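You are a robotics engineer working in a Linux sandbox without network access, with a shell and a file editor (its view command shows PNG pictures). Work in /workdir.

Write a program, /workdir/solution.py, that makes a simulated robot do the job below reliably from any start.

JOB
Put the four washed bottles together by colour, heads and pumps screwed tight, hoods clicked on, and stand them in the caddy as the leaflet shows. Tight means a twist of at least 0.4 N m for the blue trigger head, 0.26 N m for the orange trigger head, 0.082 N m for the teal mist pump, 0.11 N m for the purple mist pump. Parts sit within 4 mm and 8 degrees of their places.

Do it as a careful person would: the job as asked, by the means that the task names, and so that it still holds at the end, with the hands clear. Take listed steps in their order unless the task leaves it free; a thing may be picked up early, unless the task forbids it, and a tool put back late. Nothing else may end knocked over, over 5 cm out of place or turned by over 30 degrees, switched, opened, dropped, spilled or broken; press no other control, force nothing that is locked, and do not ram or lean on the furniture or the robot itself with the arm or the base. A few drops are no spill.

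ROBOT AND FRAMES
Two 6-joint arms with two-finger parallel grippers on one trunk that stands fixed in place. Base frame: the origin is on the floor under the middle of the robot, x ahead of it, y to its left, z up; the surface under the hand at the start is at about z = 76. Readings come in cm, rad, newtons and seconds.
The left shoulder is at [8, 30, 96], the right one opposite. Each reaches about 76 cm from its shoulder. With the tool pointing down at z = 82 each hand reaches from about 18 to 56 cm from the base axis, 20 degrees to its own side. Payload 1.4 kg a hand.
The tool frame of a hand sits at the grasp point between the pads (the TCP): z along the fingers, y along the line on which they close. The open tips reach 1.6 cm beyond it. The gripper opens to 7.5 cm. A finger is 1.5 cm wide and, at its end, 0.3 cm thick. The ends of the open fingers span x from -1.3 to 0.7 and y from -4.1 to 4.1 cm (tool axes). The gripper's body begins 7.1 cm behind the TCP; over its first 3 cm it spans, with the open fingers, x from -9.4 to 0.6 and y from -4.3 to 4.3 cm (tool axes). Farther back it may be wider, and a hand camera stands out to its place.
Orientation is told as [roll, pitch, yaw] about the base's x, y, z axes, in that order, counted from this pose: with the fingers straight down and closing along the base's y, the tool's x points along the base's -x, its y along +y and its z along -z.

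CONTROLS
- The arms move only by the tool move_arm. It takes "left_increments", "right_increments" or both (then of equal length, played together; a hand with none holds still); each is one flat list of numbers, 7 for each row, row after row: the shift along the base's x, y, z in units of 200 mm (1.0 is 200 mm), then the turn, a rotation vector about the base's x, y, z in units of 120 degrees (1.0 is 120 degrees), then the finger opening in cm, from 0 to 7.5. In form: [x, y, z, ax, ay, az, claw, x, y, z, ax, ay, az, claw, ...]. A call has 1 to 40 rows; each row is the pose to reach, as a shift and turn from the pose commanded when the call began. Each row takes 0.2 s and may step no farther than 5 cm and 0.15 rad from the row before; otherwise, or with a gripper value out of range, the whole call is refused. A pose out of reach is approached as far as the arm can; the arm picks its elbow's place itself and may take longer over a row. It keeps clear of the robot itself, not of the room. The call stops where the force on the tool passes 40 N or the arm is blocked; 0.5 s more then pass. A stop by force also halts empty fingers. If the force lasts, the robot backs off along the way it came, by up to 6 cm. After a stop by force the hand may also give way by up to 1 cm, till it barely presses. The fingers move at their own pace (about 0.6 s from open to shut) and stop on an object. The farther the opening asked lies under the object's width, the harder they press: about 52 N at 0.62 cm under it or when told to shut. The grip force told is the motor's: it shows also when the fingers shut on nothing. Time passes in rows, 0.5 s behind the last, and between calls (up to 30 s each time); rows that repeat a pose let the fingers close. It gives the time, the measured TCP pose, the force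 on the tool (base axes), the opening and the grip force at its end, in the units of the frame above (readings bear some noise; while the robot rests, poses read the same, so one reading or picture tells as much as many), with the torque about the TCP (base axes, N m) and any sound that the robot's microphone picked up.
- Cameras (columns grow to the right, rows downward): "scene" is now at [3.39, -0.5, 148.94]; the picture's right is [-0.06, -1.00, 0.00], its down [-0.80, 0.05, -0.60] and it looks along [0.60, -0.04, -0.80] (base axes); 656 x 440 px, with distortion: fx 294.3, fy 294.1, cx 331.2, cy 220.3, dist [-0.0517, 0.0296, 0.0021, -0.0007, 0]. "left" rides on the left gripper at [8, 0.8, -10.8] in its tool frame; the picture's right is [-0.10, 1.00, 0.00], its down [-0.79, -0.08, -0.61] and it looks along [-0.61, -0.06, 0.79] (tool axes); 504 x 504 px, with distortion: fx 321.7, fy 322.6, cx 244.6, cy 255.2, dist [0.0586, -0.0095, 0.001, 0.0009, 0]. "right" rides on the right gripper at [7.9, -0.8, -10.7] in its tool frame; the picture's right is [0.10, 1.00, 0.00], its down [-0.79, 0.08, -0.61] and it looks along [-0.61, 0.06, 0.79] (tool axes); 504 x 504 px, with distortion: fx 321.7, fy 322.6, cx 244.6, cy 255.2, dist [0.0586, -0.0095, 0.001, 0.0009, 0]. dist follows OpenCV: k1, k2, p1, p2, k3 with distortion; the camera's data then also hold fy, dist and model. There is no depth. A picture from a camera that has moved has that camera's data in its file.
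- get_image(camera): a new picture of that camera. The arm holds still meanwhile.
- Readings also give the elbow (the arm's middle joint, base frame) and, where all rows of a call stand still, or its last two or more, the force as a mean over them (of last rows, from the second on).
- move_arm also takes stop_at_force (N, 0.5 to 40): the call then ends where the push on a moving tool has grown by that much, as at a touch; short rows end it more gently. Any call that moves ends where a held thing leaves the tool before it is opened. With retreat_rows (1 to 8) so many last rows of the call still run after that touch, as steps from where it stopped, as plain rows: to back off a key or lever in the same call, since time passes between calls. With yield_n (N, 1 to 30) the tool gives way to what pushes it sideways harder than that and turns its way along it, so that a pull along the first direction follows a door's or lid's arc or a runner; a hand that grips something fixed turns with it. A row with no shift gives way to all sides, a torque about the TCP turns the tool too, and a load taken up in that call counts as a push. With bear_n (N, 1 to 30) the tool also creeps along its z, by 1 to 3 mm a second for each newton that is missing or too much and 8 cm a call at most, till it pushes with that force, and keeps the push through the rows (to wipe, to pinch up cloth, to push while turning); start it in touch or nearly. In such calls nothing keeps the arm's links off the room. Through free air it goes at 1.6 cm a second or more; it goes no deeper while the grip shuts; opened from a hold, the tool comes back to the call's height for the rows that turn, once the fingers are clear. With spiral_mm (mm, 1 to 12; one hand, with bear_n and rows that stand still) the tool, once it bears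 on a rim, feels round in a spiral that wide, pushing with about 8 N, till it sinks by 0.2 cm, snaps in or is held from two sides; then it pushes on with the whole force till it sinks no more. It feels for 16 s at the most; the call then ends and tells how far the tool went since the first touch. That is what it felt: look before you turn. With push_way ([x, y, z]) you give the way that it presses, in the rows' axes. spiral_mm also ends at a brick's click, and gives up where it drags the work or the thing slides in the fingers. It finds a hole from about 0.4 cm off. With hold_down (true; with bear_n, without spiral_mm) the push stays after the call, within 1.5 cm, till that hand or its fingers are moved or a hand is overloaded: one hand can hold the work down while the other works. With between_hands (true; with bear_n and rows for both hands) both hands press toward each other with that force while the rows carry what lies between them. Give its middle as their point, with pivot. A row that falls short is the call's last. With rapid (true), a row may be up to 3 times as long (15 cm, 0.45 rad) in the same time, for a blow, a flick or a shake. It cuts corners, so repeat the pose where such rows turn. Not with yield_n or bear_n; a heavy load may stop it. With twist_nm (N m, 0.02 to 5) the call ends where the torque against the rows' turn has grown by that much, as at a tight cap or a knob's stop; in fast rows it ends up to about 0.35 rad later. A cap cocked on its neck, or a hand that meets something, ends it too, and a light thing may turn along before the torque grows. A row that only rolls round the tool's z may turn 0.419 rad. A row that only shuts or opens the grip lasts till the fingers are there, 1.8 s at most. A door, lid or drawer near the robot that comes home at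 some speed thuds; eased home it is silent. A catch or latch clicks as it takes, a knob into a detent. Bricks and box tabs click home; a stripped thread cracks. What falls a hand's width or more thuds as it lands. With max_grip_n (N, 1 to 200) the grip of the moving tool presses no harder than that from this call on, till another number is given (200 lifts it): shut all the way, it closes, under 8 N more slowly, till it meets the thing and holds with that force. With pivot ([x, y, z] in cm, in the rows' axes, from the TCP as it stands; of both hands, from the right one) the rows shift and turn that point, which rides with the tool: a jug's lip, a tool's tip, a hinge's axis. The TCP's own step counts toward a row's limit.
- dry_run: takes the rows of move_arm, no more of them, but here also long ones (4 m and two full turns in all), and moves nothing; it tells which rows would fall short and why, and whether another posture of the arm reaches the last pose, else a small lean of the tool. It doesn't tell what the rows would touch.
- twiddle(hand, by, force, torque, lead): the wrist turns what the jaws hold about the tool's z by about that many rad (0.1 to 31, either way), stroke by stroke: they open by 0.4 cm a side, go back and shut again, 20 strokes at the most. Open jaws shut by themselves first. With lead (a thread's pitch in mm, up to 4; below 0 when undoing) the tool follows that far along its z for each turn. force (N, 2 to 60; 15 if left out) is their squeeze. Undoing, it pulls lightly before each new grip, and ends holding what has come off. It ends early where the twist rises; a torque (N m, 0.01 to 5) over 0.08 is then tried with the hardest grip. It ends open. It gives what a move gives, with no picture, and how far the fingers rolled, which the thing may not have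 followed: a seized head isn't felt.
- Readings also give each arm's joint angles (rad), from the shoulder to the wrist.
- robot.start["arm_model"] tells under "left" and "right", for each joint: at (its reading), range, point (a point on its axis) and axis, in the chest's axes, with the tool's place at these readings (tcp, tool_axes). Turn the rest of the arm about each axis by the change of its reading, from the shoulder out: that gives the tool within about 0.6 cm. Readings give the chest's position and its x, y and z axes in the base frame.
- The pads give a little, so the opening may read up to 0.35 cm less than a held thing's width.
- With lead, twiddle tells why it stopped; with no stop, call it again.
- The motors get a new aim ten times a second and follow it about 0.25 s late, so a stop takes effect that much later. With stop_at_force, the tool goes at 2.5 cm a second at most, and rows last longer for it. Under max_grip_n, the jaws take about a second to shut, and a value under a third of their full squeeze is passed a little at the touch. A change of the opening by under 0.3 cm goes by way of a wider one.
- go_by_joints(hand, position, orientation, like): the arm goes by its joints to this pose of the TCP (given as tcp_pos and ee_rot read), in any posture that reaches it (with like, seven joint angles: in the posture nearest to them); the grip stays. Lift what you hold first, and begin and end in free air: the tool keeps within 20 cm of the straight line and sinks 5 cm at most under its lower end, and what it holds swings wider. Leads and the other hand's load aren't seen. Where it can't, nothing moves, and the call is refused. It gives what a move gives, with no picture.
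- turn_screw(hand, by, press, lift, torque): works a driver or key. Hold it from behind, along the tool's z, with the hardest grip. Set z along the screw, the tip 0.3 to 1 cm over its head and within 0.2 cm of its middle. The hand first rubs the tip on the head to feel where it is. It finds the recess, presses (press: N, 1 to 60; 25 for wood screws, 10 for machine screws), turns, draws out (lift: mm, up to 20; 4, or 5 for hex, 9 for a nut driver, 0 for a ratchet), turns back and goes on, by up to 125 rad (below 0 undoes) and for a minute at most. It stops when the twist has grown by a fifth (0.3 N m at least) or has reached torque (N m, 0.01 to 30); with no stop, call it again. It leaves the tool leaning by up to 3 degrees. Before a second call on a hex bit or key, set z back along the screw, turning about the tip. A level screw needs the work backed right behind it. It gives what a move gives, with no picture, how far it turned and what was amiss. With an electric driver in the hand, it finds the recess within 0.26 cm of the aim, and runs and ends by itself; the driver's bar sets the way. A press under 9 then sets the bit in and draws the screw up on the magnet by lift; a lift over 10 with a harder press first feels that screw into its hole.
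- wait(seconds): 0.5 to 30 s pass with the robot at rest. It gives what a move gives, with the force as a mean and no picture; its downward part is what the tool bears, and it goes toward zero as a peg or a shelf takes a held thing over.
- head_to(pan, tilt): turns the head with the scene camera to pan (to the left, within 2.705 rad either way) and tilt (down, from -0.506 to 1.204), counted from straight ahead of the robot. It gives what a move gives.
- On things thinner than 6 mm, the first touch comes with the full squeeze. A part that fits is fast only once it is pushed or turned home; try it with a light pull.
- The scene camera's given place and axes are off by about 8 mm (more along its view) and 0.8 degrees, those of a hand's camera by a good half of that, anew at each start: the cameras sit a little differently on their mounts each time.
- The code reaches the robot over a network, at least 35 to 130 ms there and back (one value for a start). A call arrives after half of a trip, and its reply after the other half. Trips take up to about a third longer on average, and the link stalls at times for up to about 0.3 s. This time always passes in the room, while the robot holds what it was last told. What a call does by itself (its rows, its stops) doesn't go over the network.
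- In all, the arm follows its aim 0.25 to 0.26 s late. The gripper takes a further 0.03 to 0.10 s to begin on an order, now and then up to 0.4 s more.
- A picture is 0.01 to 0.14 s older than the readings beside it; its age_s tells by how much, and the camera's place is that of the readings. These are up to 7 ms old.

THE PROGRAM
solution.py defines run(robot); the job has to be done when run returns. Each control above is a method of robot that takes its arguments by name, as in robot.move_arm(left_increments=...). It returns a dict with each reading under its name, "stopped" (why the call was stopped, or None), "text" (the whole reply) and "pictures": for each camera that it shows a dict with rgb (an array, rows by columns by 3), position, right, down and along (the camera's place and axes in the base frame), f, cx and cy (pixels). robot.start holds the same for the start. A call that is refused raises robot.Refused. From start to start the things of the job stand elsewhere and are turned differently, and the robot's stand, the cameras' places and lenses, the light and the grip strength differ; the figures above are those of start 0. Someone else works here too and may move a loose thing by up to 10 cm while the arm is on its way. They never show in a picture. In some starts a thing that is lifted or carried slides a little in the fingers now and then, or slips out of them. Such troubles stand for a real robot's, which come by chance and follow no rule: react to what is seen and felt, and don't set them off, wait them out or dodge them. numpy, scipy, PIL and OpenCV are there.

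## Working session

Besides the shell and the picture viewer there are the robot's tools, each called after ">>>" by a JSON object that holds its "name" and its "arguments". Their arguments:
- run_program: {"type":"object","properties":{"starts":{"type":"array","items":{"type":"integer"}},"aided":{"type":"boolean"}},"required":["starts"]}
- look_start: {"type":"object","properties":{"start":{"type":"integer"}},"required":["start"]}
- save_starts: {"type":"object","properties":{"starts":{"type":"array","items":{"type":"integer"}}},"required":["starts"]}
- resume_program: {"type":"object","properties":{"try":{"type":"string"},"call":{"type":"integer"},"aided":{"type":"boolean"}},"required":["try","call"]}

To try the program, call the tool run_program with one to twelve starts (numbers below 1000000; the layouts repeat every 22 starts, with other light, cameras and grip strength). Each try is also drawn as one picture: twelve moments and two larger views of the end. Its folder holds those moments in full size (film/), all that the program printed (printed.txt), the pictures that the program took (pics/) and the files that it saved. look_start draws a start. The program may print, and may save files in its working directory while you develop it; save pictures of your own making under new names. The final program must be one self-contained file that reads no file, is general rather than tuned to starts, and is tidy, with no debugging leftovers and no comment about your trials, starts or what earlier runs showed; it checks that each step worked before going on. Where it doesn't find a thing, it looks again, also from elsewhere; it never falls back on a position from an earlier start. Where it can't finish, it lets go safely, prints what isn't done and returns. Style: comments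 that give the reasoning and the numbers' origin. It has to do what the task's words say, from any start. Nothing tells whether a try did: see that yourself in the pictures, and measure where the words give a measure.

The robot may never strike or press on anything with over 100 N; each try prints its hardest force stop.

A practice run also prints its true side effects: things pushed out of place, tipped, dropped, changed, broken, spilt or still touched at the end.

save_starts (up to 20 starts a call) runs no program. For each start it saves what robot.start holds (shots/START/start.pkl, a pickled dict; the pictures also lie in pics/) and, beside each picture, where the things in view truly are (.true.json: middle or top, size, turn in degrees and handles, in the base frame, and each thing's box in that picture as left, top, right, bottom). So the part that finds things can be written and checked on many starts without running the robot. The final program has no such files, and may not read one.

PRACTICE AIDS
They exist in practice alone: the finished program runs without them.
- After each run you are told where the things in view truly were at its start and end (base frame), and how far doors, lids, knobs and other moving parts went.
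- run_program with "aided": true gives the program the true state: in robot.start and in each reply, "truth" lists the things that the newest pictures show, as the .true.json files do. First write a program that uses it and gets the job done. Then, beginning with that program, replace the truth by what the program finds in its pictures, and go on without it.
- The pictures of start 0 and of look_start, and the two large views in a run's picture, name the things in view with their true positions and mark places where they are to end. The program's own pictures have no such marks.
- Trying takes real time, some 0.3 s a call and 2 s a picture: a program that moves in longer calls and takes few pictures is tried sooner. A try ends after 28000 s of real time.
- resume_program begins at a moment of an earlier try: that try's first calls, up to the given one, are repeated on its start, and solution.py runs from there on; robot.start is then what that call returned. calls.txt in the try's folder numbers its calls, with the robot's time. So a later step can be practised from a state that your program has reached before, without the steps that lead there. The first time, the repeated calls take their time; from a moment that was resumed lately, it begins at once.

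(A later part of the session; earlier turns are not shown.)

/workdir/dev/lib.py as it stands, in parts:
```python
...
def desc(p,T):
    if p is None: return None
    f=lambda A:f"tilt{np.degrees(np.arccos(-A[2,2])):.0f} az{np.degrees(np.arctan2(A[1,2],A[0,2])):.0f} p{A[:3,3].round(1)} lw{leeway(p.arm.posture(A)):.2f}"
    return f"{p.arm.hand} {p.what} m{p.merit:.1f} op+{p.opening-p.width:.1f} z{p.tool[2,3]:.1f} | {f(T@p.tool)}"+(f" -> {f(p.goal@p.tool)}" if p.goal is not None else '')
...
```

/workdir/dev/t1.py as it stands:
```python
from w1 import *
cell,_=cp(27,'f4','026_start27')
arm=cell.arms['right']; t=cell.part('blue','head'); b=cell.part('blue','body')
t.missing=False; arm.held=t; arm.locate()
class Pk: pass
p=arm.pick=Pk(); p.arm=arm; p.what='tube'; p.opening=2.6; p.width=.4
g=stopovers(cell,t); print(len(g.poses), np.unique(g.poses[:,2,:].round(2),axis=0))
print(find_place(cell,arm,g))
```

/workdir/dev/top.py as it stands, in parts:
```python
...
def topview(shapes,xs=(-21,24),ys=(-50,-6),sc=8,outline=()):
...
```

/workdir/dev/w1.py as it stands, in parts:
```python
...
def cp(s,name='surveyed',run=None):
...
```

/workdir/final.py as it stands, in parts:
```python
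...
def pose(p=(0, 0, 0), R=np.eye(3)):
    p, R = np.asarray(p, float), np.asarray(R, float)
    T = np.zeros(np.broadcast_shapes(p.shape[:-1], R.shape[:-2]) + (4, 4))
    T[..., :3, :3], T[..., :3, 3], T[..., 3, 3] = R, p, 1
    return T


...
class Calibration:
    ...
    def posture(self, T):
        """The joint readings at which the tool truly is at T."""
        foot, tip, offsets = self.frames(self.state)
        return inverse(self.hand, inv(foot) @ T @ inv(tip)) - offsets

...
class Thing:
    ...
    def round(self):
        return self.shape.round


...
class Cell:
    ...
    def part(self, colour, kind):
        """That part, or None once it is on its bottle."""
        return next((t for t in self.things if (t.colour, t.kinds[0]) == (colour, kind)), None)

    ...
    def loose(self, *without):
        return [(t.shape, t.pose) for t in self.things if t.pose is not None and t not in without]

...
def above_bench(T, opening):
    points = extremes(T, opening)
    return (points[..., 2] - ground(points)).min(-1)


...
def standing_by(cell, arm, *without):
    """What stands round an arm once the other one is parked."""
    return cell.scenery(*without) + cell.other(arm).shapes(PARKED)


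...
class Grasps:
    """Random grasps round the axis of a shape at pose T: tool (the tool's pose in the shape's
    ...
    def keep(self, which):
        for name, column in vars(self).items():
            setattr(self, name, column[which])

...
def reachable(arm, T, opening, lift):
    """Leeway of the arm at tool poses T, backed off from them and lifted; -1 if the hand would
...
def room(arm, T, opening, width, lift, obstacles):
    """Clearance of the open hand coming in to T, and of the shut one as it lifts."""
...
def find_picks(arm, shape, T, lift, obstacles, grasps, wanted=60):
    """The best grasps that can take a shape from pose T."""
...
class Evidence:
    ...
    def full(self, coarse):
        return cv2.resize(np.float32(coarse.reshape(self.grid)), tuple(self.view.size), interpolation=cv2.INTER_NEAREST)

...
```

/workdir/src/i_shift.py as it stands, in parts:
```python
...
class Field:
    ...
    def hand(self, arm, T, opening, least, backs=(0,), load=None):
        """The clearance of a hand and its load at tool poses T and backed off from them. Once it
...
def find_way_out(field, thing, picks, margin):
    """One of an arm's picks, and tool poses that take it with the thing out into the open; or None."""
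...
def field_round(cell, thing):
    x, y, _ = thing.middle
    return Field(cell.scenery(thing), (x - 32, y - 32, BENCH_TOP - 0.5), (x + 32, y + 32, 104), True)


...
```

View /workdir/v/a.png

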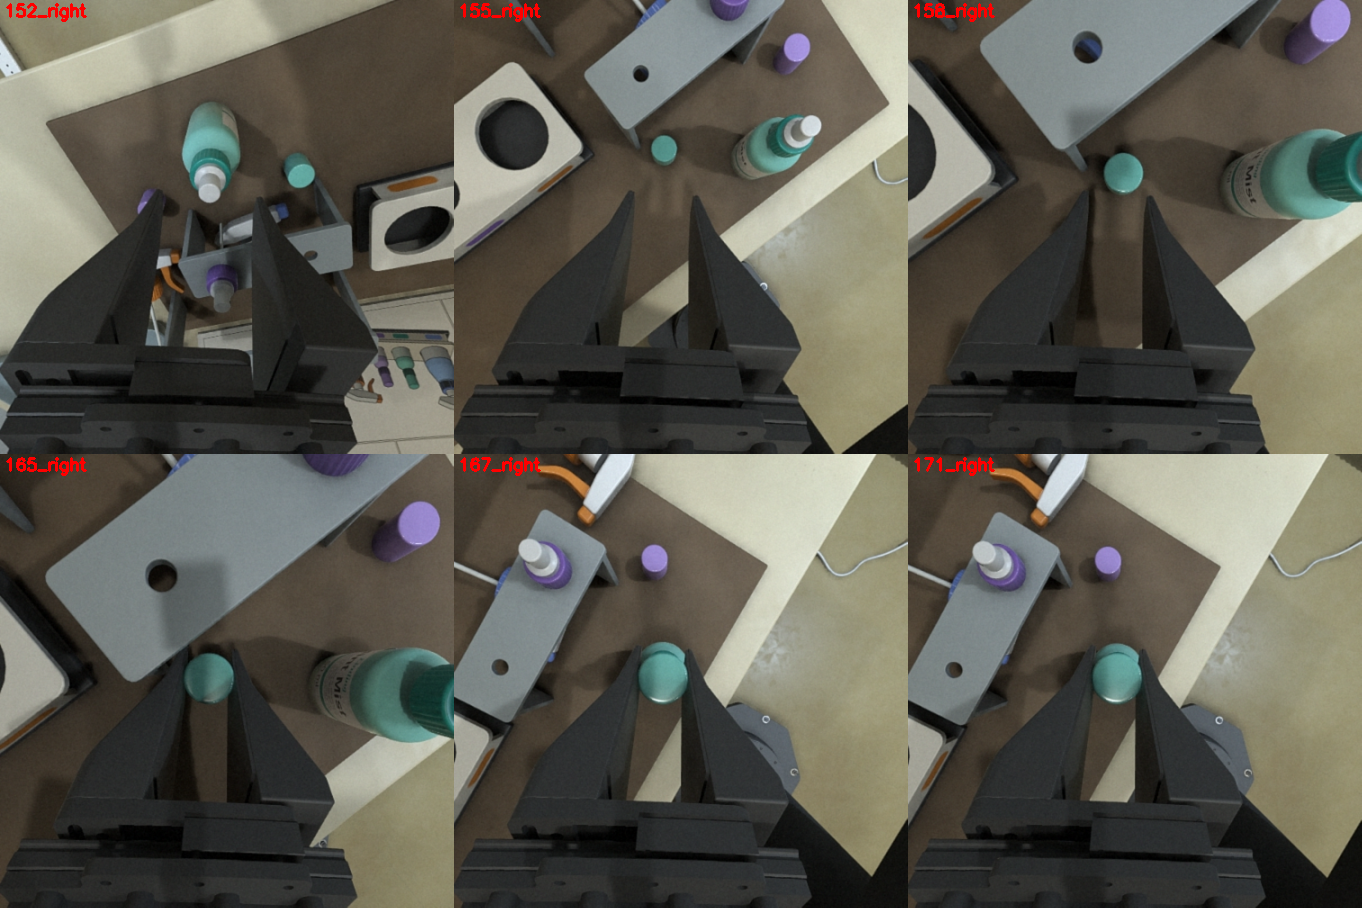

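```bash
cd /workdir; sed -n '/#785 /,/#800 /p' runs/026_start28/log.txt | cut -c1-200 | grep -v "kit [lr]" | head -40; echo; sed -n '/#530 /,/#575 /p' runs/026_start30/log.txt | cut -c1-200 | grep -v "kit [lr]" | head -80
```

```text
 #785 pic left
  fit189 orange bottle n280 sup0.96 d[0.24 0.21 0.17] r[-0.3  0.2  0.3] -> [-11.51  24.75  76.77] ax[0. 0. 1.] TRUE err[0.02 0.07 0.25] tilt0
   PICK orange bottle right collar m9.1 op+1.4 z10.8 | tilt27 az53 p[-11.6  24.6  87.6] lw0.34 -> tilt27 az78 p[ -0.1 -10.5  88.2] lw0.56
 #786 t1468.9  l n15 p[25.63, 54.78, 107.9] F[0.5, 0.5, 1.9] T[0.01, -0.01, 0.03] o3.91/0.1   
 #787 t1474.2  r n24 p[35.49, 10.72, 100.28] F[-5.8, -6.8, -3.7] T[0.06, 0.01, 0.06] o7.49/0.1   
 #788 t1475.2  r n1 p[35.5, 10.72, 100.33] F[0.1, -1.4, -0.2] T[0.03, 0.02, 0.0] o4.71/0.1 {'max_grip_n': 200}  
 #789 pic right
  fit190 orange bottle n228 sup0.94 d[0.07 0.03 0.13] r[-0.4  0.4 -0.5] -> [-11.45  24.76  76.73] ax[0.01 0.01 1.  ] TRUE err[0.09 0.1  0.21] tilt0
 #790 t1477.0  r n5 p[37.27, 12.72, 91.82] F[0.6, 0.5, 1.6] T[-0.07, 0.02, -0.01] o4.71/0.1   
 #791 pic right
  fit191 orange bottle n318 sup0.95 d[0.02 0.   0.04] r[-0.6  0.5  0.3] -> [-11.45  24.74  76.64] ax[0.01 0.01 1.  ] TRUE err[0.1  0.1  0.11] tilt0
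 #792 t1478.4  r n3 p[37.45, 13.04, 90.35] F[4.1, 6.2, 1.6] T[-0.05, 0.02, -0.03] o4.71/0.0   
 #793 t1479.4  r n2 p[37.67, 13.38, 89.52] F[-2.4, -3.2, -0.8] T[-0.02, 0.03, 0.0] o4.71/0.0   
 #794 t1480.3  r n2 p[37.84, 13.53, 89.54] F[2.8, 4.0, 2.2] T[-0.06, 0.01, -0.03] o4.71/0.1   
 #795 t1481.8  r n3 p[38.36, 14.28, 87.37] F[-1.0, -2.2, 0.0] T[0.0, 0.03, -0.01] o4.71/0.0 {'stop_at_force': 20}  
 #796 t1483.3  r n1 p[38.46, 14.31, 87.37] F[-2.8, -2.6, -0.5] T[0.01, -0.01, 0.01] o3.57/55.0 {'max_grip_n': 200}  
   FAILED the fingers missed the orange bottle
CHECKPOINT f3 call 796
 #797 t1484.3  r n1 p[38.45, 14.29, 87.32] F[0.2, 1.2, -0.1] T[-0.03, 0.04, 0.02] o4.67/0.1 {'max_grip_n': 200}  
 #798 t1486.8  r n5 p[37.36, 12.75, 91.63] F[1.8, 2.2, 0.9] T[0.0, 0.01, 0.03] o4.67/0.0 {'stop_at_force': 25}  
 #799 t1492.6  r n26 p[25.66, -54.82, 107.75] F[-1.0, 2.6, -2.6] T[-0.08, 0.01, -0.04] o4.67/0.1   
 #800 pic scene

 #530 t955.1  r n1 p[42.11, -26.06, 88.51] F[2.9, -0.5, 4.0] T[-0.11, 0.12, 0.01] o3.23/54.4 {'max_grip_n': 200}  
 #531 t956.9  r n4 p[42.08, -25.94, 91.3] F[-1.5, 0.0, -1.8] T[0.03, -0.04, 0.01] o3.23/54.8 {'stop_at_force': 25}  
 #532 pic right
  fit121 blue bottle n341 sup0.88 d[-0.   -0.06 -0.13] r[ 0.5 -0.1 -0.3] -> [-12.8  -20.61  79.4 ] ax[ 0.   -0.02  1.  ] TRUE err[ 0.02 -0.12  0.08] tilt0
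 #533 t962.4  r n23 p[54.31, 5.61, 93.88] F[-8.4, -5.7, -2.4] T[-0.03, 0.05, 0.02] o3.23/54.3   
 #534 pic right
  fit122 blue bottle n337 sup0.89 d[-0.01  0.    0.  ] r[ 0.7 -0.2  0.3] -> [-0.26 10.22 81.59] ax[-0. -0.  1.] TRUE err[12.52 30.81  2.27] tilt0
   base n21 sup1.00 [ 0.04  0.16 -0.    0.    0.   -0.  ]
 #535 t968.5  l n25 p[50.68, 12.88, 90.45] F[0.2, 0.2, 1.4] T[0.0, 0.06, 0.02] o7.49/0.1   
 #536 pic left
 #537 t972.9  l n17 p[45.21, 9.37, 94.09] F[0.4, 0.3, -1.2] T[-0.03, -0.06, -0.05] o7.49/0.0   
 #538 pic left
   base n181 sup0.99 [-0.04  0.11  0.09 -0.   -0.   -0.  ]
   base n156 sup0.98 [-0.07  0.05  0.08  0.    0.    0.  ]
  fit123 blue bottle n542 sup0.80 d[-0.01 -0.03 -0.17] r[-1.5  0.2  0.3] -> [-0.3   9.99 81.42] ax[-0.    0.02  1.  ] TRUE err[12.5  30.74  2.1 ] tilt0
 #539 t974.4  r n3 p[54.71, 5.43, 93.12] F[4.3, 2.6, -0.8] T[-0.05, -0.02, 0.0] o3.23/55.3   
 #540 t975.4  r n2 p[54.66, 5.47, 93.21] F[8.6, 5.5, 0.1] T[-0.09, -0.01, -0.03] o3.23/54.8   
 #541 t977.0  r n4 p[54.53, 5.59, 92.37] F[-5.4, -3.1, 0.1] T[0.04, 0.03, 0.0] o3.23/55.4 {'stop_at_force': 12} ["stopped in row 3 (right hand): the force on the tool changed by as much as was asked; 
 #542 t978.4  r n4 p[54.57, 5.57, 92.06] F[-0.8, -1.4, 5.6] T[-0.18, 0.1, 0.04] o3.23/54.9 {'bear_n': 4, 'push_way': [0, 0, -1]}  
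 #543 t995.2  r n4 p[54.56, 5.61, 92.01] F[3.0, -1.3, 11.1] T[-0.16, 0.22, 0.02] o3.23/54.7 {'bear_n': 10, 'push_way': [0, 0, -1], 'spiral_mm': 4} ['the right tool went since the first touch: [0.02, 0
   SPIRAL [ 0.06 10.73 79.59]
 #544 t996.5  r n4 p[54.57, 5.69, 92.01] F[-5.3, -4.7, 5.7] T[-0.09, 0.14, 0.04] o3.23/55.2 {'bear_n': 4, 'push_way': [0, 0, -1]}  
 #545 pic right
  fit124 blue bottle n322 sup0.85 d[-0.   -0.02  0.15] r[ 0.1  0.1 -0.5] -> [ 0.13 10.64 79.86] ax[-0.01 -0.02  1.  ] TRUE err[12.86 31.1   0.53] tilt0
  fit125 blue bottle n318 sup0.89 d[-0.   -0.02  0.15] r[ 0.1  0.1 -0.6] -> [ 0.13 10.64 79.86] ax[-0.01 -0.02  1.  ] TRUE err[12.85 31.1   0.53] tilt0
 #546 pic left
   base n28 sup1.00 [ 0.05  0.14  0.12  0.    0.   -0.  ]
   base n145 sup0.97 [-0.    0.13  0.09  0.    0.   -0.  ]
   base n146 sup0.97 [-0.    0.14  0.09  0.    0.   -0.  ]
  fit126 blue bottle n234 sup0.92 d[ 0.01 -0.22 -0.11] r[-0.5  0.5 -1.4] -> [ 0.07 10.36 79.75] ax[-0.   -0.02  1.  ] TRUE err[12.85 30.87  0.43] tilt0
   FAILED the blue bottle does not go into its hole
CHECKPOINT f1 call 546
 #547 t998.9  r n6 p[54.33, 5.65, 93.21] F[-4.5, -1.9, -1.6] T[0.05, -0.05, -0.04] o3.23/56.1 {'stop_at_force': 25}  
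   STEP stand the blue bottle in the caddy
   cpu 103
CHECKPOINT s17 call 547
 #548 t1003.1  l n18 p[25.65, 54.82, 107.76] F[-0.4, -1.6, -2.0] T[0.05, -0.04, -0.01] o7.49/0.1   
 #549 t1004.1  r n2 p[54.39, 5.63, 93.51] F[-7.2, -2.6, -2.7] T[0.03, -0.04, -0.02] o3.23/55.0   
 #550 pic right
  fit127 blue bottle n334 sup0.84 d[-0.01  0.2   0.11] r[ 1.6 -0.4  0.5] -> [-0.45 10.3  81.17] ax[ 0.01 -0.01  1.  ] TRUE err[12.38 30.86  1.85] tilt0
  fit128 blue bottle n332 sup0.85 d[-0.01  0.21  0.11] r[ 1.6 -0.4  1.3] -> [-0.44 10.31 81.17] ax[ 0.   -0.01  1.  ] TRUE err[12.39 30.87  1.84] tilt0
   base n19 sup1.00 [ 0.08  0.07  0.02  0.    0.   -0.  ]
 #551 t1010.0  l n24 p[52.31, 14.73, 93.58] F[-0.2, 0.2, 1.0] T[0.03, 0.03, 0.01] o7.49/0.2   
 #552 pic left
 #553 t1016.2  l n23 p[44.28, 4.39, 91.66] F[0.8, -0.4, 2.2] T[0.07, 0.07, -0.01] o7.49/0.1   
 #554 pic left
   base n125 sup0.97 [ 0.    0.11  0.07 -0.    0.   -0.  ]
   base n282 sup0.96 [-0.    0.04  0.01  0.   -0.   -0.  ]
  fit129 blue bottle n572 sup0.89 d[-0.07  0.12 -0.08] r[-1.4  0.1  0.7] -> [-0.4  10.31 81.27] ax[0.   0.02 1.  ] TRUE err[12.42 31.    1.94] tilt0
 #555 t1017.7  r n3 p[54.73, 5.42, 93.13] F[4.9, 2.2, 0.0] T[-0.04, 0.02, 0.0] o3.23/54.8   
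 #556 t1018.7  r n2 p[54.75, 5.44, 93.24] F[5.8, 3.0, 1.0] T[0.0, 0.0, 0.05] o3.23/55.4   
 #557 t1019.6  r n2 p[54.85, 5.33, 93.39] F[-5.1, -1.9, -0.9] T[-0.01, 0.0, 0.03] o3.23/55.4   
 #558 t1020.6  r n2 p[54.81, 5.33, 93.02] F[3.5, 2.1, -0.8] T[-0.02, 0.02, 0.01] o3.23/54.8   
 #559 t1022.4  r n4 p[54.7, 5.28, 90.13] F[6.3, 3.3, -0.1] T[-0.04, 0.01, 0.0] o3.23/54.8 {'stop_at_force': 12}  
 #560 t1023.7  r n4 p[54.6, 5.36, 89.71] F[4.6, 1.8, 6.7] T[-0.22, 0.15, -0.03] o3.23/54.9 {'bear_n': 4, 'push_way': [0, 0, -1]}  
 #561 pic right
  fit130 blue bottle n280 sup0.80 d[0.1  0.14 0.07] r[-0.  -0.  -0.3] -> [-0.02 10.44 77.52] ax[ 0.   -0.01  1.  ] TRUE err[12.78 30.99 -1.81] tilt0
  fit131 blue bottle n274 sup0.79 d[0.1  0.16 0.07] r[-0.1  0.1 -0.8] -> [-0.03 10.46 77.52] ax[ 0.   -0.01  1.  ] TRUE err[12.78 31.01 -1.81] tilt0
 #562 pic left
   base n62 sup0.99 [ 0.03  0.06  0.1   0.    0.   -0.  ]
   base n262 sup0.95 [ 0.    0.02  0.02  0.   -0.   -0.  ]
   base n64 sup0.99 [ 0.03  0.09  0.09  0.    0.   -0.  ]
   base n260 sup0.95 [ 0.    0.02  0.02  0.   -0.   -0.  ]
  fit132 blue bottle n495 sup0.87 d[-0.08 -0.28 -0.14] r[-0.1 -0.1 -1.1] -> [-0.1  10.16 77.37] ax[ 0.   -0.01  1.  ] TRUE err[12.71 30.73 -1.95] tilt0
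 #563 t1025.3  r n1 p[54.72, 5.35, 89.35] F[2.9, 1.5, 0.3] T[-0.03, 0.02, 0.03] o4.75/0.0 {'max_grip_n': 200}  
 #564 t1026.9  r n5 p[53.94, 2.54, 92.75] F[-4.5, -1.8, -1.9] T[0.01, -0.01, -0.06] o4.75/0.1   
 #565 pic right
  fit133 blue bottle n270 sup0.88 d[0.14 0.19 0.07] r[-0.6  0.1  1.8] -> [ 0.03 10.24 77.47] ax[0.   0.01 1.  ] TRUE err[12.84 30.89 -1.86] tilt0
 #566 pic left
  fit134 blue bottle n318 sup0.93 d[ 0.06 -0.21  0.02] r[-0.1  0.3 -1.6] -> [ 0.07 10.08 77.42] ax[0. 0. 1.] TRUE err[12.89 30.7  -1.91] tilt0
   STEP screw the orange head on
   cpu 106
CHECKPOINT s18 call 566
 #567 t1032.4  l n21 p[25.65, 54.86, 107.79] F[-0.6, -0.5, -2.6] T[0.07, -0.03, 0.0] o7.49/0.1   
 #568 t1036.7  r n18 p[48.93, -42.0, 83.42] F[1.1, -0.3, 1.8] T[0.01, 0.0, 0.06] o4.75/0.1   
 #569 pic right
 #570 t1041.1  r n18 p[45.33, -41.61, 83.9] F[1.4, 0.2, -2.1] T[-0.05, 0.0, 0.02] o4.75/0.1   
 #571 pic right
  fit135 orange head n771 sup0.80 d[-0.15  0.04  0.01] r[0.  1.8 0.9] -> [ -5.55 -40.29  77.78] ax[-0.51  0.86 -0.04] TRUE err[-0.11  0.03  0.07] tilt92
   PICK orange body left body m7.3 op+1.4 z5.1 | tilt46 az-5 p[-5.6 37.7 82. ] lw0.85 -> tilt47 az-60 p[-14.2 -19.5  81.7] lw0.34
```

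```bash
cd /workdir/dev; cat >> t1.py <<'E'
T=g.poses@inv(arm.grip); op=np.full(len(T),2.6)
lw=reachable(arm,T,op,3); print(np.sort(lw)[::-1][:12])
i=np.argsort(-lw)[:6]
print(room(arm,T[i],op[i],op[i]*0+.4,3,standing_by(cell,arm,t)))
print(T[i][:,:3,3]); print(arm.posture(T[i]))
print(T[0][:3,:3])
E
python t1.py
```

```text
93 [[-0.   -0.98 -0.21 78.53]
 [-0.    0.98 -0.21 78.47]]
None
[ 0.22  0.12  0.07  0.01 -0.07 -0.15 -0.22 -0.34 -0.36 -0.39 -0.48 -0.53]
[-2.   -3.01 -1.46 -2.   -0.8   0.03]
[[ -3.68  21.37  80.17]
 [-12.34  -7.73  80.17]
 [  5.34  11.78  80.17]
 [  2.96  20.47  80.17]
 [ -6.74  15.58  80.17]
 [-10.06  16.22  80.17]]
[[ 0.64  1.3   0.73  0.73  0.94  1.83]
 [ 0.14  0.44  2.5  -0.23  0.99  1.93]
 [ 0.44  1.18  1.    0.5   1.01  1.99]
 [ 0.58  1.46  0.43  0.77  1.02  2.02]
 [ 0.62  0.87  1.65  0.1   1.07  2.13]
 [ 0.68  0.79  1.8  -0.02  1.12  2.21]]
[[ 0.17 -0.96 -0.2 ]
 [ 0.48 -0.1   0.87]
 [-0.86 -0.24  0.45]]
```

```bash
cd /workdir; sed -n '/#703 /,/#711 /p' runs/026_start23/log.txt | cut -c1-200 | grep -v "kit [lr]"; grep -h "fit.*blue head" runs/026_start23/log.txt | sed -n 1,80p | awk '{print}' | cut -c1-170 | sed 's/ d\[[^]]*\] r\[[^]]*\]//' | head -70
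```

```text
 #703 pic right
  fit174 blue head n58 sup1.00 d[ 0.5   0.05 -0.02] r[ 0.8 -5.1  6. ] -> [  0.08 -29.23  78.37] ax[ 0.99  0.11 -0.13] TRUE err[ 0.41 -0.37 -0.39] tilt102
 #704 t1514.3  r n10 p[48.04, -48.85, 83.26] F[-0.2, 0.9, 1.2] T[0.01, 0.04, -0.02] o0.0/44.9   
 #705 pic right
  fit175 blue head n330 sup0.83 d[-0.43 -0.09 -0.04] r[-2.   1.7 -5.7] -> [ -0.35 -29.05  78.42] ax[ 0.99  0.01 -0.16] TRUE err[-0.09  0.01 -0.26] tilt102
   PICK blue head right tube m2.7 op+2.2 z-8.6 | tilt37 az8 p[ -9.  -29.1  79.3] lw0.72
 #706 t1520.9  r n16 p[33.95, -45.94, 91.54] F[3.0, -2.8, -0.3] T[0.01, -0.02, -0.1] o0.0/44.1   
 #707 t1522.0  r n1 p[33.96, -45.92, 91.55] F[0.1, -1.1, -0.7] T[-0.03, 0.01, 0.01] o2.58/0.0 {'max_grip_n': 200}  
 #708 pic right
  fit176 blue head n172 sup0.96 d[ 0.12  0.01 -0.03] r[-0.1  1.1 -0.5] -> [ -0.22 -29.02  78.44] ax[ 0.98 -0.   -0.18] TRUE err[ 0.04  0.06 -0.2 ] tilt102
 #709 t1523.7  r n4 p[37.85, -45.39, 83.79] F[-0.7, -0.5, 2.0] T[0.03, 0.06, 0.03] o2.58/0.0   
 #710 pic right
  fit177 blue head n103 sup0.97 d[-0.03 -0.02  0.1 ] r[0.4 1.6 0.1] -> [ -0.24 -29.05  78.6 ] ax[ 0.98  0.   -0.2 ] TRUE err[0.03 0.03 0.01] tilt102
 #711 t1525.1  r n2 p[38.61, -45.05, 83.15] F[-1.2, 0.5, 0.4] T[-0.01, 0.0, 0.03] o2.58/0.0   
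  fit50 blue head n209 sup0.94 -> [  4.46 -20.11  78.51] ax[ 0.98  0.03 -0.19] TRUE err[-0.05  0.11 -0.12] tilt102
  fit51 blue head n280 sup0.96 -> [  4.48 -20.14  78.51] ax[ 0.98  0.03 -0.18] TRUE err[-0.04  0.08 -0.12] tilt102
  fit54 blue head n274 sup0.97 -> [  5.34 -24.72  78.55] ax[ 0.88  0.44 -0.18] TRUE err[-0.02 -0.04 -0.08] tilt102
  fit55 blue head n151 sup0.94 -> [  5.27 -24.8   78.61] ax[ 0.87  0.45 -0.19] TRUE err[-0.05 -0.14 -0.02] tilt102
  fit58 blue head n28 sup1.00 -> [  5.3  -26.08  78.7 ] ax[ 0.93  0.29 -0.24] TRUE err[-0.45 -0.15  0.16] tilt102
  fit59 blue head n188 sup0.99 -> [  5.5  -25.88  78.79] ax[ 0.93  0.31 -0.21] TRUE err[-0.23  0.03  0.21] tilt102
  fit60 blue head n264 sup0.96 -> [  5.57 -26.03  78.71] ax[ 0.93  0.3  -0.2 ] TRUE err[-0.17 -0.12  0.1 ] tilt102
  fit63 blue head n265 sup0.99 -> [  5.69 -26.37  78.56] ax[ 0.93  0.32 -0.19] TRUE err[-0.04 -0.07 -0.07] tilt102
  fit64 blue head n95 sup0.98 -> [  5.66 -26.43  78.65] ax[ 0.93  0.32 -0.19] TRUE err[-0.07 -0.14  0.02] tilt102
  fit65 blue head n179 sup0.94 -> [  5.59 -26.35  78.77] ax[ 0.93  0.32 -0.2 ] TRUE err[-0.13 -0.07  0.16] tilt102
  fit68 blue head n104 sup0.44 -> [  7.06 -28.78  78.41] ax[ 0.74  0.66 -0.13] TRUE err[ 1.61 -0.85 -0.37] tilt102
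  fit69 blue head n211 sup0.91 -> [  6.13 -29.11  78.92] ax[ 0.97  0.01 -0.26] TRUE err[-0.18 -0.04  0.41] tilt102
  fit70 blue head n183 sup0.91 -> [  6.07 -29.09  78.93] ax[ 0.97 -0.   -0.24] TRUE err[-0.25 -0.01  0.39] tilt102
  fit73 blue head n205 sup0.80 -> [  5.52 -29.8   78.68] ax[ 0.97 -0.08 -0.21] TRUE err[-0.16 -0.25  0.06] tilt102
  fit74 blue head n206 sup0.98 -> [  5.65 -29.73  78.53] ax[ 0.97 -0.16 -0.2 ] TRUE err[-0.06 -0.02 -0.07] tilt102
  fit75 blue head n247 sup0.96 -> [  5.66 -29.73  78.53] ax[ 0.97 -0.16 -0.19] TRUE err[-0.04 -0.02 -0.08] tilt102
  fit78 blue head n242 sup0.95 -> [  5.59 -28.66  78.49] ax[ 0.88 -0.44 -0.19] TRUE err[-0.01  0.06 -0.13] tilt102
  fit79 blue head n207 sup0.96 -> [  5.59 -28.59  78.53] ax[ 0.87 -0.45 -0.19] TRUE err[-0.01  0.15 -0.08] tilt102
  fit80 blue head n218 sup0.97 -> [  5.55 -28.58  78.55] ax[ 0.87 -0.45 -0.2 ] TRUE err[-0.05  0.16 -0.05] tilt102
  fit83 blue head n203 sup0.38 -> [  5.82 -29.07  78.56] ax[ 0.89 -0.42 -0.16] TRUE err[ 5.71  0.8  -0.04] tilt102
  fit84 blue head n231 sup0.95 -> [  0.11 -29.44  78.51] ax[ 0.95 -0.26 -0.19] TRUE err[-0.02  0.07 -0.11] tilt102
  fit85 blue head n290 sup0.91 -> [  0.17 -29.46  78.49] ax[ 0.95 -0.26 -0.18] TRUE err[ 0.04  0.05 -0.13] tilt102
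  fit88 blue head n254 sup0.97 -> [ -0.99 -28.91  78.4 ] ax[ 0.96 -0.21 -0.19] TRUE err[ 0.09  0.1  -0.22] tilt102
  fit89 blue head n232 sup0.95 -> [ -1.12 -28.93  78.61] ax[ 0.96 -0.2  -0.19] TRUE err[-0.04  0.06 -0.01] tilt102
  fit90 blue head n272 sup0.95 -> [ -1.15 -28.95  78.69] ax[ 0.96 -0.2  -0.2 ] TRUE err[-0.06  0.04  0.07] tilt102
  fit93 blue head n275 sup0.97 -> [ -0.57 -29.71  78.67] ax[ 0.87 -0.44 -0.2 ] TRUE err[-0.08  0.    0.07] tilt102
  fit94 blue head n183 sup0.97 -> [ -0.51 -29.7   78.62] ax[ 0.87 -0.45 -0.2 ] TRUE err[-0.01  0.05  0.02] tilt102
  fit95 blue head n232 sup0.92 -> [ -0.45 -29.68  78.56] ax[ 0.87 -0.46 -0.19] TRUE err[ 0.06  0.08 -0.05] tilt102
  fit99 blue head n193 sup0.94 -> [ -0.5  -28.94  78.48] ax[ 0.96 -0.2  -0.18] TRUE err[-0.02  0.04 -0.17] tilt102
  fit100 blue head n203 sup0.95 -> [ -0.5  -28.93  78.42] ax[ 0.96 -0.2  -0.18] TRUE err[-0.02  0.06 -0.22] tilt102
  fit101 blue head n243 sup0.96 -> [ -0.49 -28.92  78.39] ax[ 0.96 -0.2  -0.17] TRUE err[-0.02  0.07 -0.26] tilt102
  fit104 blue head n242 sup0.95 -> [ -0.35 -28.98  78.38] ax[ 0.99 -0.02 -0.16] TRUE err[-0.1  -0.05 -0.29] tilt102
  fit135 blue head n260 sup0.96 -> [ -0.39 -28.94  78.42] ax[ 0.99 -0.02 -0.17] TRUE err[-0.14 -0.02 -0.24] tilt102
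  fit168 blue head n180 sup0.96 -> [ -0.26 -28.87  78.42] ax[ 0.98 -0.03 -0.18] TRUE err[-0.01  0.08 -0.22] tilt102
  fit169 blue head n230 sup0.91 -> [ -0.22 -28.81  78.42] ax[ 0.98 -0.04 -0.18] TRUE err[ 0.02  0.16 -0.21] tilt102
  fit170 blue head n210 sup0.98 -> [ -0.03 -28.87  78.42] ax[ 0.98 -0.04 -0.2 ] TRUE err[ 0.21  0.09 -0.19] tilt102
  fit171 blue head n670 sup0.84 -> [ -0.41 -28.92  78.63] ax[ 0.98 -0.02 -0.21] TRUE err[-0.14 -0.    0.04] tilt102
  fit172 blue head n94 sup0.94 -> [ -0.49 -29.01  78.62] ax[ 0.98 -0.01 -0.2 ] TRUE err[-0.23 -0.11  0.01] tilt102
  fit173 blue head n79 sup0.99 -> [ -0.44 -29.05  78.65] ax[ 0.98  0.01 -0.19] TRUE err[-0.17 -0.18  0.04] tilt102
  fit174 blue head n58 sup1.00 -> [  0.08 -29.23  78.37] ax[ 0.99  0.11 -0.13] TRUE err[ 0.41 -0.37 -0.39] tilt102
  fit175 blue head n330 sup0.83 -> [ -0.35 -29.05  78.42] ax[ 0.99  0.01 -0.16] TRUE err[-0.09  0.01 -0.26] tilt102
  fit176 blue head n172 sup0.96 -> [ -0.22 -29.02  78.44] ax[ 0.98 -0.   -0.18] TRUE err[ 0.04  0.06 -0.2 ] tilt102
  fit177 blue head n103 sup0.97 -> [ -0.24 -29.05  78.6 ] ax[ 0.98  0.   -0.2 ] TRUE err[0.03 0.03 0.01] tilt102
  fit178 blue head n52 sup0.58 -> [ -3.89 -30.8   81.1 ] ax[ 0.98 -0.18 -0.11] TRUE err[-0.03 -0.86  0.77] tilt102
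  fit179 blue head n67 sup0.81 -> [ -3.86 -30.59  80.27] ax[ 0.97 -0.15 -0.2 ] TRUE err[ 0.02 -0.7   0.09] tilt102
  fit183 blue head n82 sup0.21 -> [-11.26   9.57  77.8 ] ax[-0.01  0.84 -0.55] TRUE err[ 1.18 10.6  -2.07] tilt101
  fit184 blue head n78 sup0.30 -> [-11.22   9.51  77.78] ax[-0.01  0.84 -0.54] TRUE err[ 1.21 10.51 -2.13] tilt101
  fit185 blue head n73 sup0.36 -> [-11.26   9.66  77.69] ax[-0.01  0.86 -0.52] TRUE err[ 1.16 10.62 -2.29] tilt101
  fit186 blue head n57 sup0.12 -> [-11.19   9.9   78.46] ax[-0.    0.87 -0.49] TRUE err[ 1.23 10.86 -1.42] tilt101
  fit187 blue head n82 sup0.39 -> [-11.19   9.54  77.81] ax[-0.01  0.84 -0.54] TRUE err[ 1.23 10.53 -2.01] tilt101
  fit188 blue head n71 sup0.37 -> [-11.22   9.65  78.04] ax[-0.01  0.86 -0.52] TRUE err[ 1.19 10.59 -1.88] tilt101
  fit189 blue head n84 sup0.24 -> [-11.22   9.61  77.89] ax[-0.01  0.84 -0.54] TRUE err[ 1.32 10.63 -1.9 ] tilt101
  fit190 blue head n79 sup0.32 -> [-11.23   9.61  77.85] ax[-0.01  0.84 -0.55] TRUE err[ 1.31 10.62 -1.95] tilt101
  fit191 blue head n71 sup0.45 -> [-11.15   9.82  77.99] ax[-0.    0.85 -0.52] TRUE err[ 1.35 10.76 -1.91] tilt101
  fit192 blue head n57 sup0.10 -> [-9.15 20.88 79.96] ax[-0.06  0.93 -0.37] TRUE err[ 0.09 10.98 -1.14] tilt93
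  fit193 blue head n128 sup0.33 -> [-9.3  19.98 77.82] ax[-0.07  0.85 -0.53] TRUE err[-0.03 10.22 -3.01] tilt93
  fit194 blue head n124 sup0.35 -> [-9.35 19.89 77.82] ax[-0.07  0.85 -0.52] TRUE err[-0.09 10.13 -3.02] tilt93
  fit195 blue head n65 sup0.24 -> [-8.83 23.76 80.03] ax[-0.07  0.96 -0.27] TRUE err[ 0.02 11.01 -0.46] tilt96
  fit196 blue head n41 sup0.54 -> [-8.75 24.07 80.87] ax[-0.06  0.98 -0.16] TRUE err[ 0.08 11.26  0.17] tilt96
  fit197 blue head n165 sup0.37 -> [-9.37 22.41 77.  ] ax[-0.13  0.83 -0.55] TRUE err[-0.4   9.92 -3.  ] tilt96
  fit198 blue head n63 sup0.25 -> [-8.85 23.78 80.09] ax[-0.07  0.96 -0.27] TRUE err[ 0.01 11.02 -0.41] tilt96
  fit199 blue head n59 sup0.28 -> [-8.84 23.84 80.15] ax[-0.07  0.96 -0.28] TRUE err[ 0.02 11.08 -0.33] tilt96
  fit200 blue head n170 sup0.41 -> [-9.3  22.65 76.85] ax[-0.11  0.83 -0.55] TRUE err[-0.37 10.17 -3.11] tilt96
```

```bash
cd /workdir/dev; cat > t2.py <<'E'
from w1 import *
from top import topview
cell,_=cp(23,'f1','026_start23')
t=cell.part('blue','head'); print(t.pose)
for x in cell.things: print(x,x.pose[:3,3],x.pose[:3,2])
t0=time.time(); field=field_round(cell,t); print('field',time.time()-t0)
for arm in cell.arms.values():
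    t0=time.time()
    grasps=Grasps(t.shape,t.pose,40000); n0=len(grasps.tool)
    ab=above_bench(t.pose@grasps.tool,grasps.opening)
    h=field.hand(arm,t.pose@grasps.tool,grasps.opening,.12,WAY_IN)
    a=field.arm(arm,t.pose@grasps.tool,grasps.opening,.12,WAY_IN)
    print(arm.hand,n0,(ab>.2).sum(),(h>.12).sum(),(a>.12).sum(),np.unique(grasps.what[h>.12],return_counts=True))
    grasps.keep(a>.12)
    picks=find_picks(arm,t.shape,t.pose,0,standing_by(cell,arm,t),grasps,20); print(len(picks),time.time()-t0)
    for p in picks[:4]: print(desc(p,t.pose))
    for m in (.6,.24) if picks else ():
      for k in range(3):
        t0=time.time(); r=find_way_out(field,t,picks[:8],m); print(m,r and [(T[:3,3]-(t.pose@r[0].tool)[:3,3]).round(1).tolist() for T in r[1]],time.time()-t0)
cv2.imwrite('/workdir/v/a.png',topview(FURNITURE+[(TRAY,TRAY_POSE)]+cell.loose(),(-20,19),(-48,-8),14,[]))
E
python t2.py
```

```text
[[ -0.02  -0.17   0.99  -0.39]
 [ -1.    -0.02  -0.02 -28.94]
 [  0.02  -0.99  -0.17  78.42]
 [  0.     0.     0.     1.  ]]
teal bottle [-0.07  2.9  77.48] [-0.  0.  1.]
purple bottle [ 0.18 -2.78 77.46] [-0.01 -0.    1.  ]
blue body [ 3.37 27.91 76.67] [ 0.01 -0.01  1.  ]
blue head [ -0.39 -28.94  78.42] [ 0.99 -0.02 -0.17]
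orange body [-12.32  13.89  76.66] [-0.   -0.02  1.  ]
orange head [  4.99 -40.33  84.6 ] [-0.01  0.37  0.93]
field 1.196326494216919
left 24630 13291 445 0 (array(['tube'], dtype='<U6'), array([445]))
0 0.28087377548217773
right 24553 13410 468 142 (array(['tube'], dtype='<U6'), array([468]))
114 0.4659078121185303
right tube m2.7 op+1.4 z-8.0 | tilt47 az15 p[ -8.3 -28.8  79.7] lw0.70
right tube m2.7 op+1.4 z-8.4 | tilt38 az-17 p[ -8.6 -28.7  79.8] lw0.61
right tube m2.6 op+1.4 z-7.9 | tilt42 az3 p[ -8.2 -28.7  79.5] lw0.65
right tube m2.6 op+0.9 z-8.2 | tilt36 az5 p[ -8.5 -28.8  80. ] lw0.74
0.6 None 9.011740446090698
0.6 None 9.117000579833984
0.6 None 9.361247539520264
0.24 None 10.77453899383545
0.24 None 11.02918529510498
0.24 None 8.40685248374939
```

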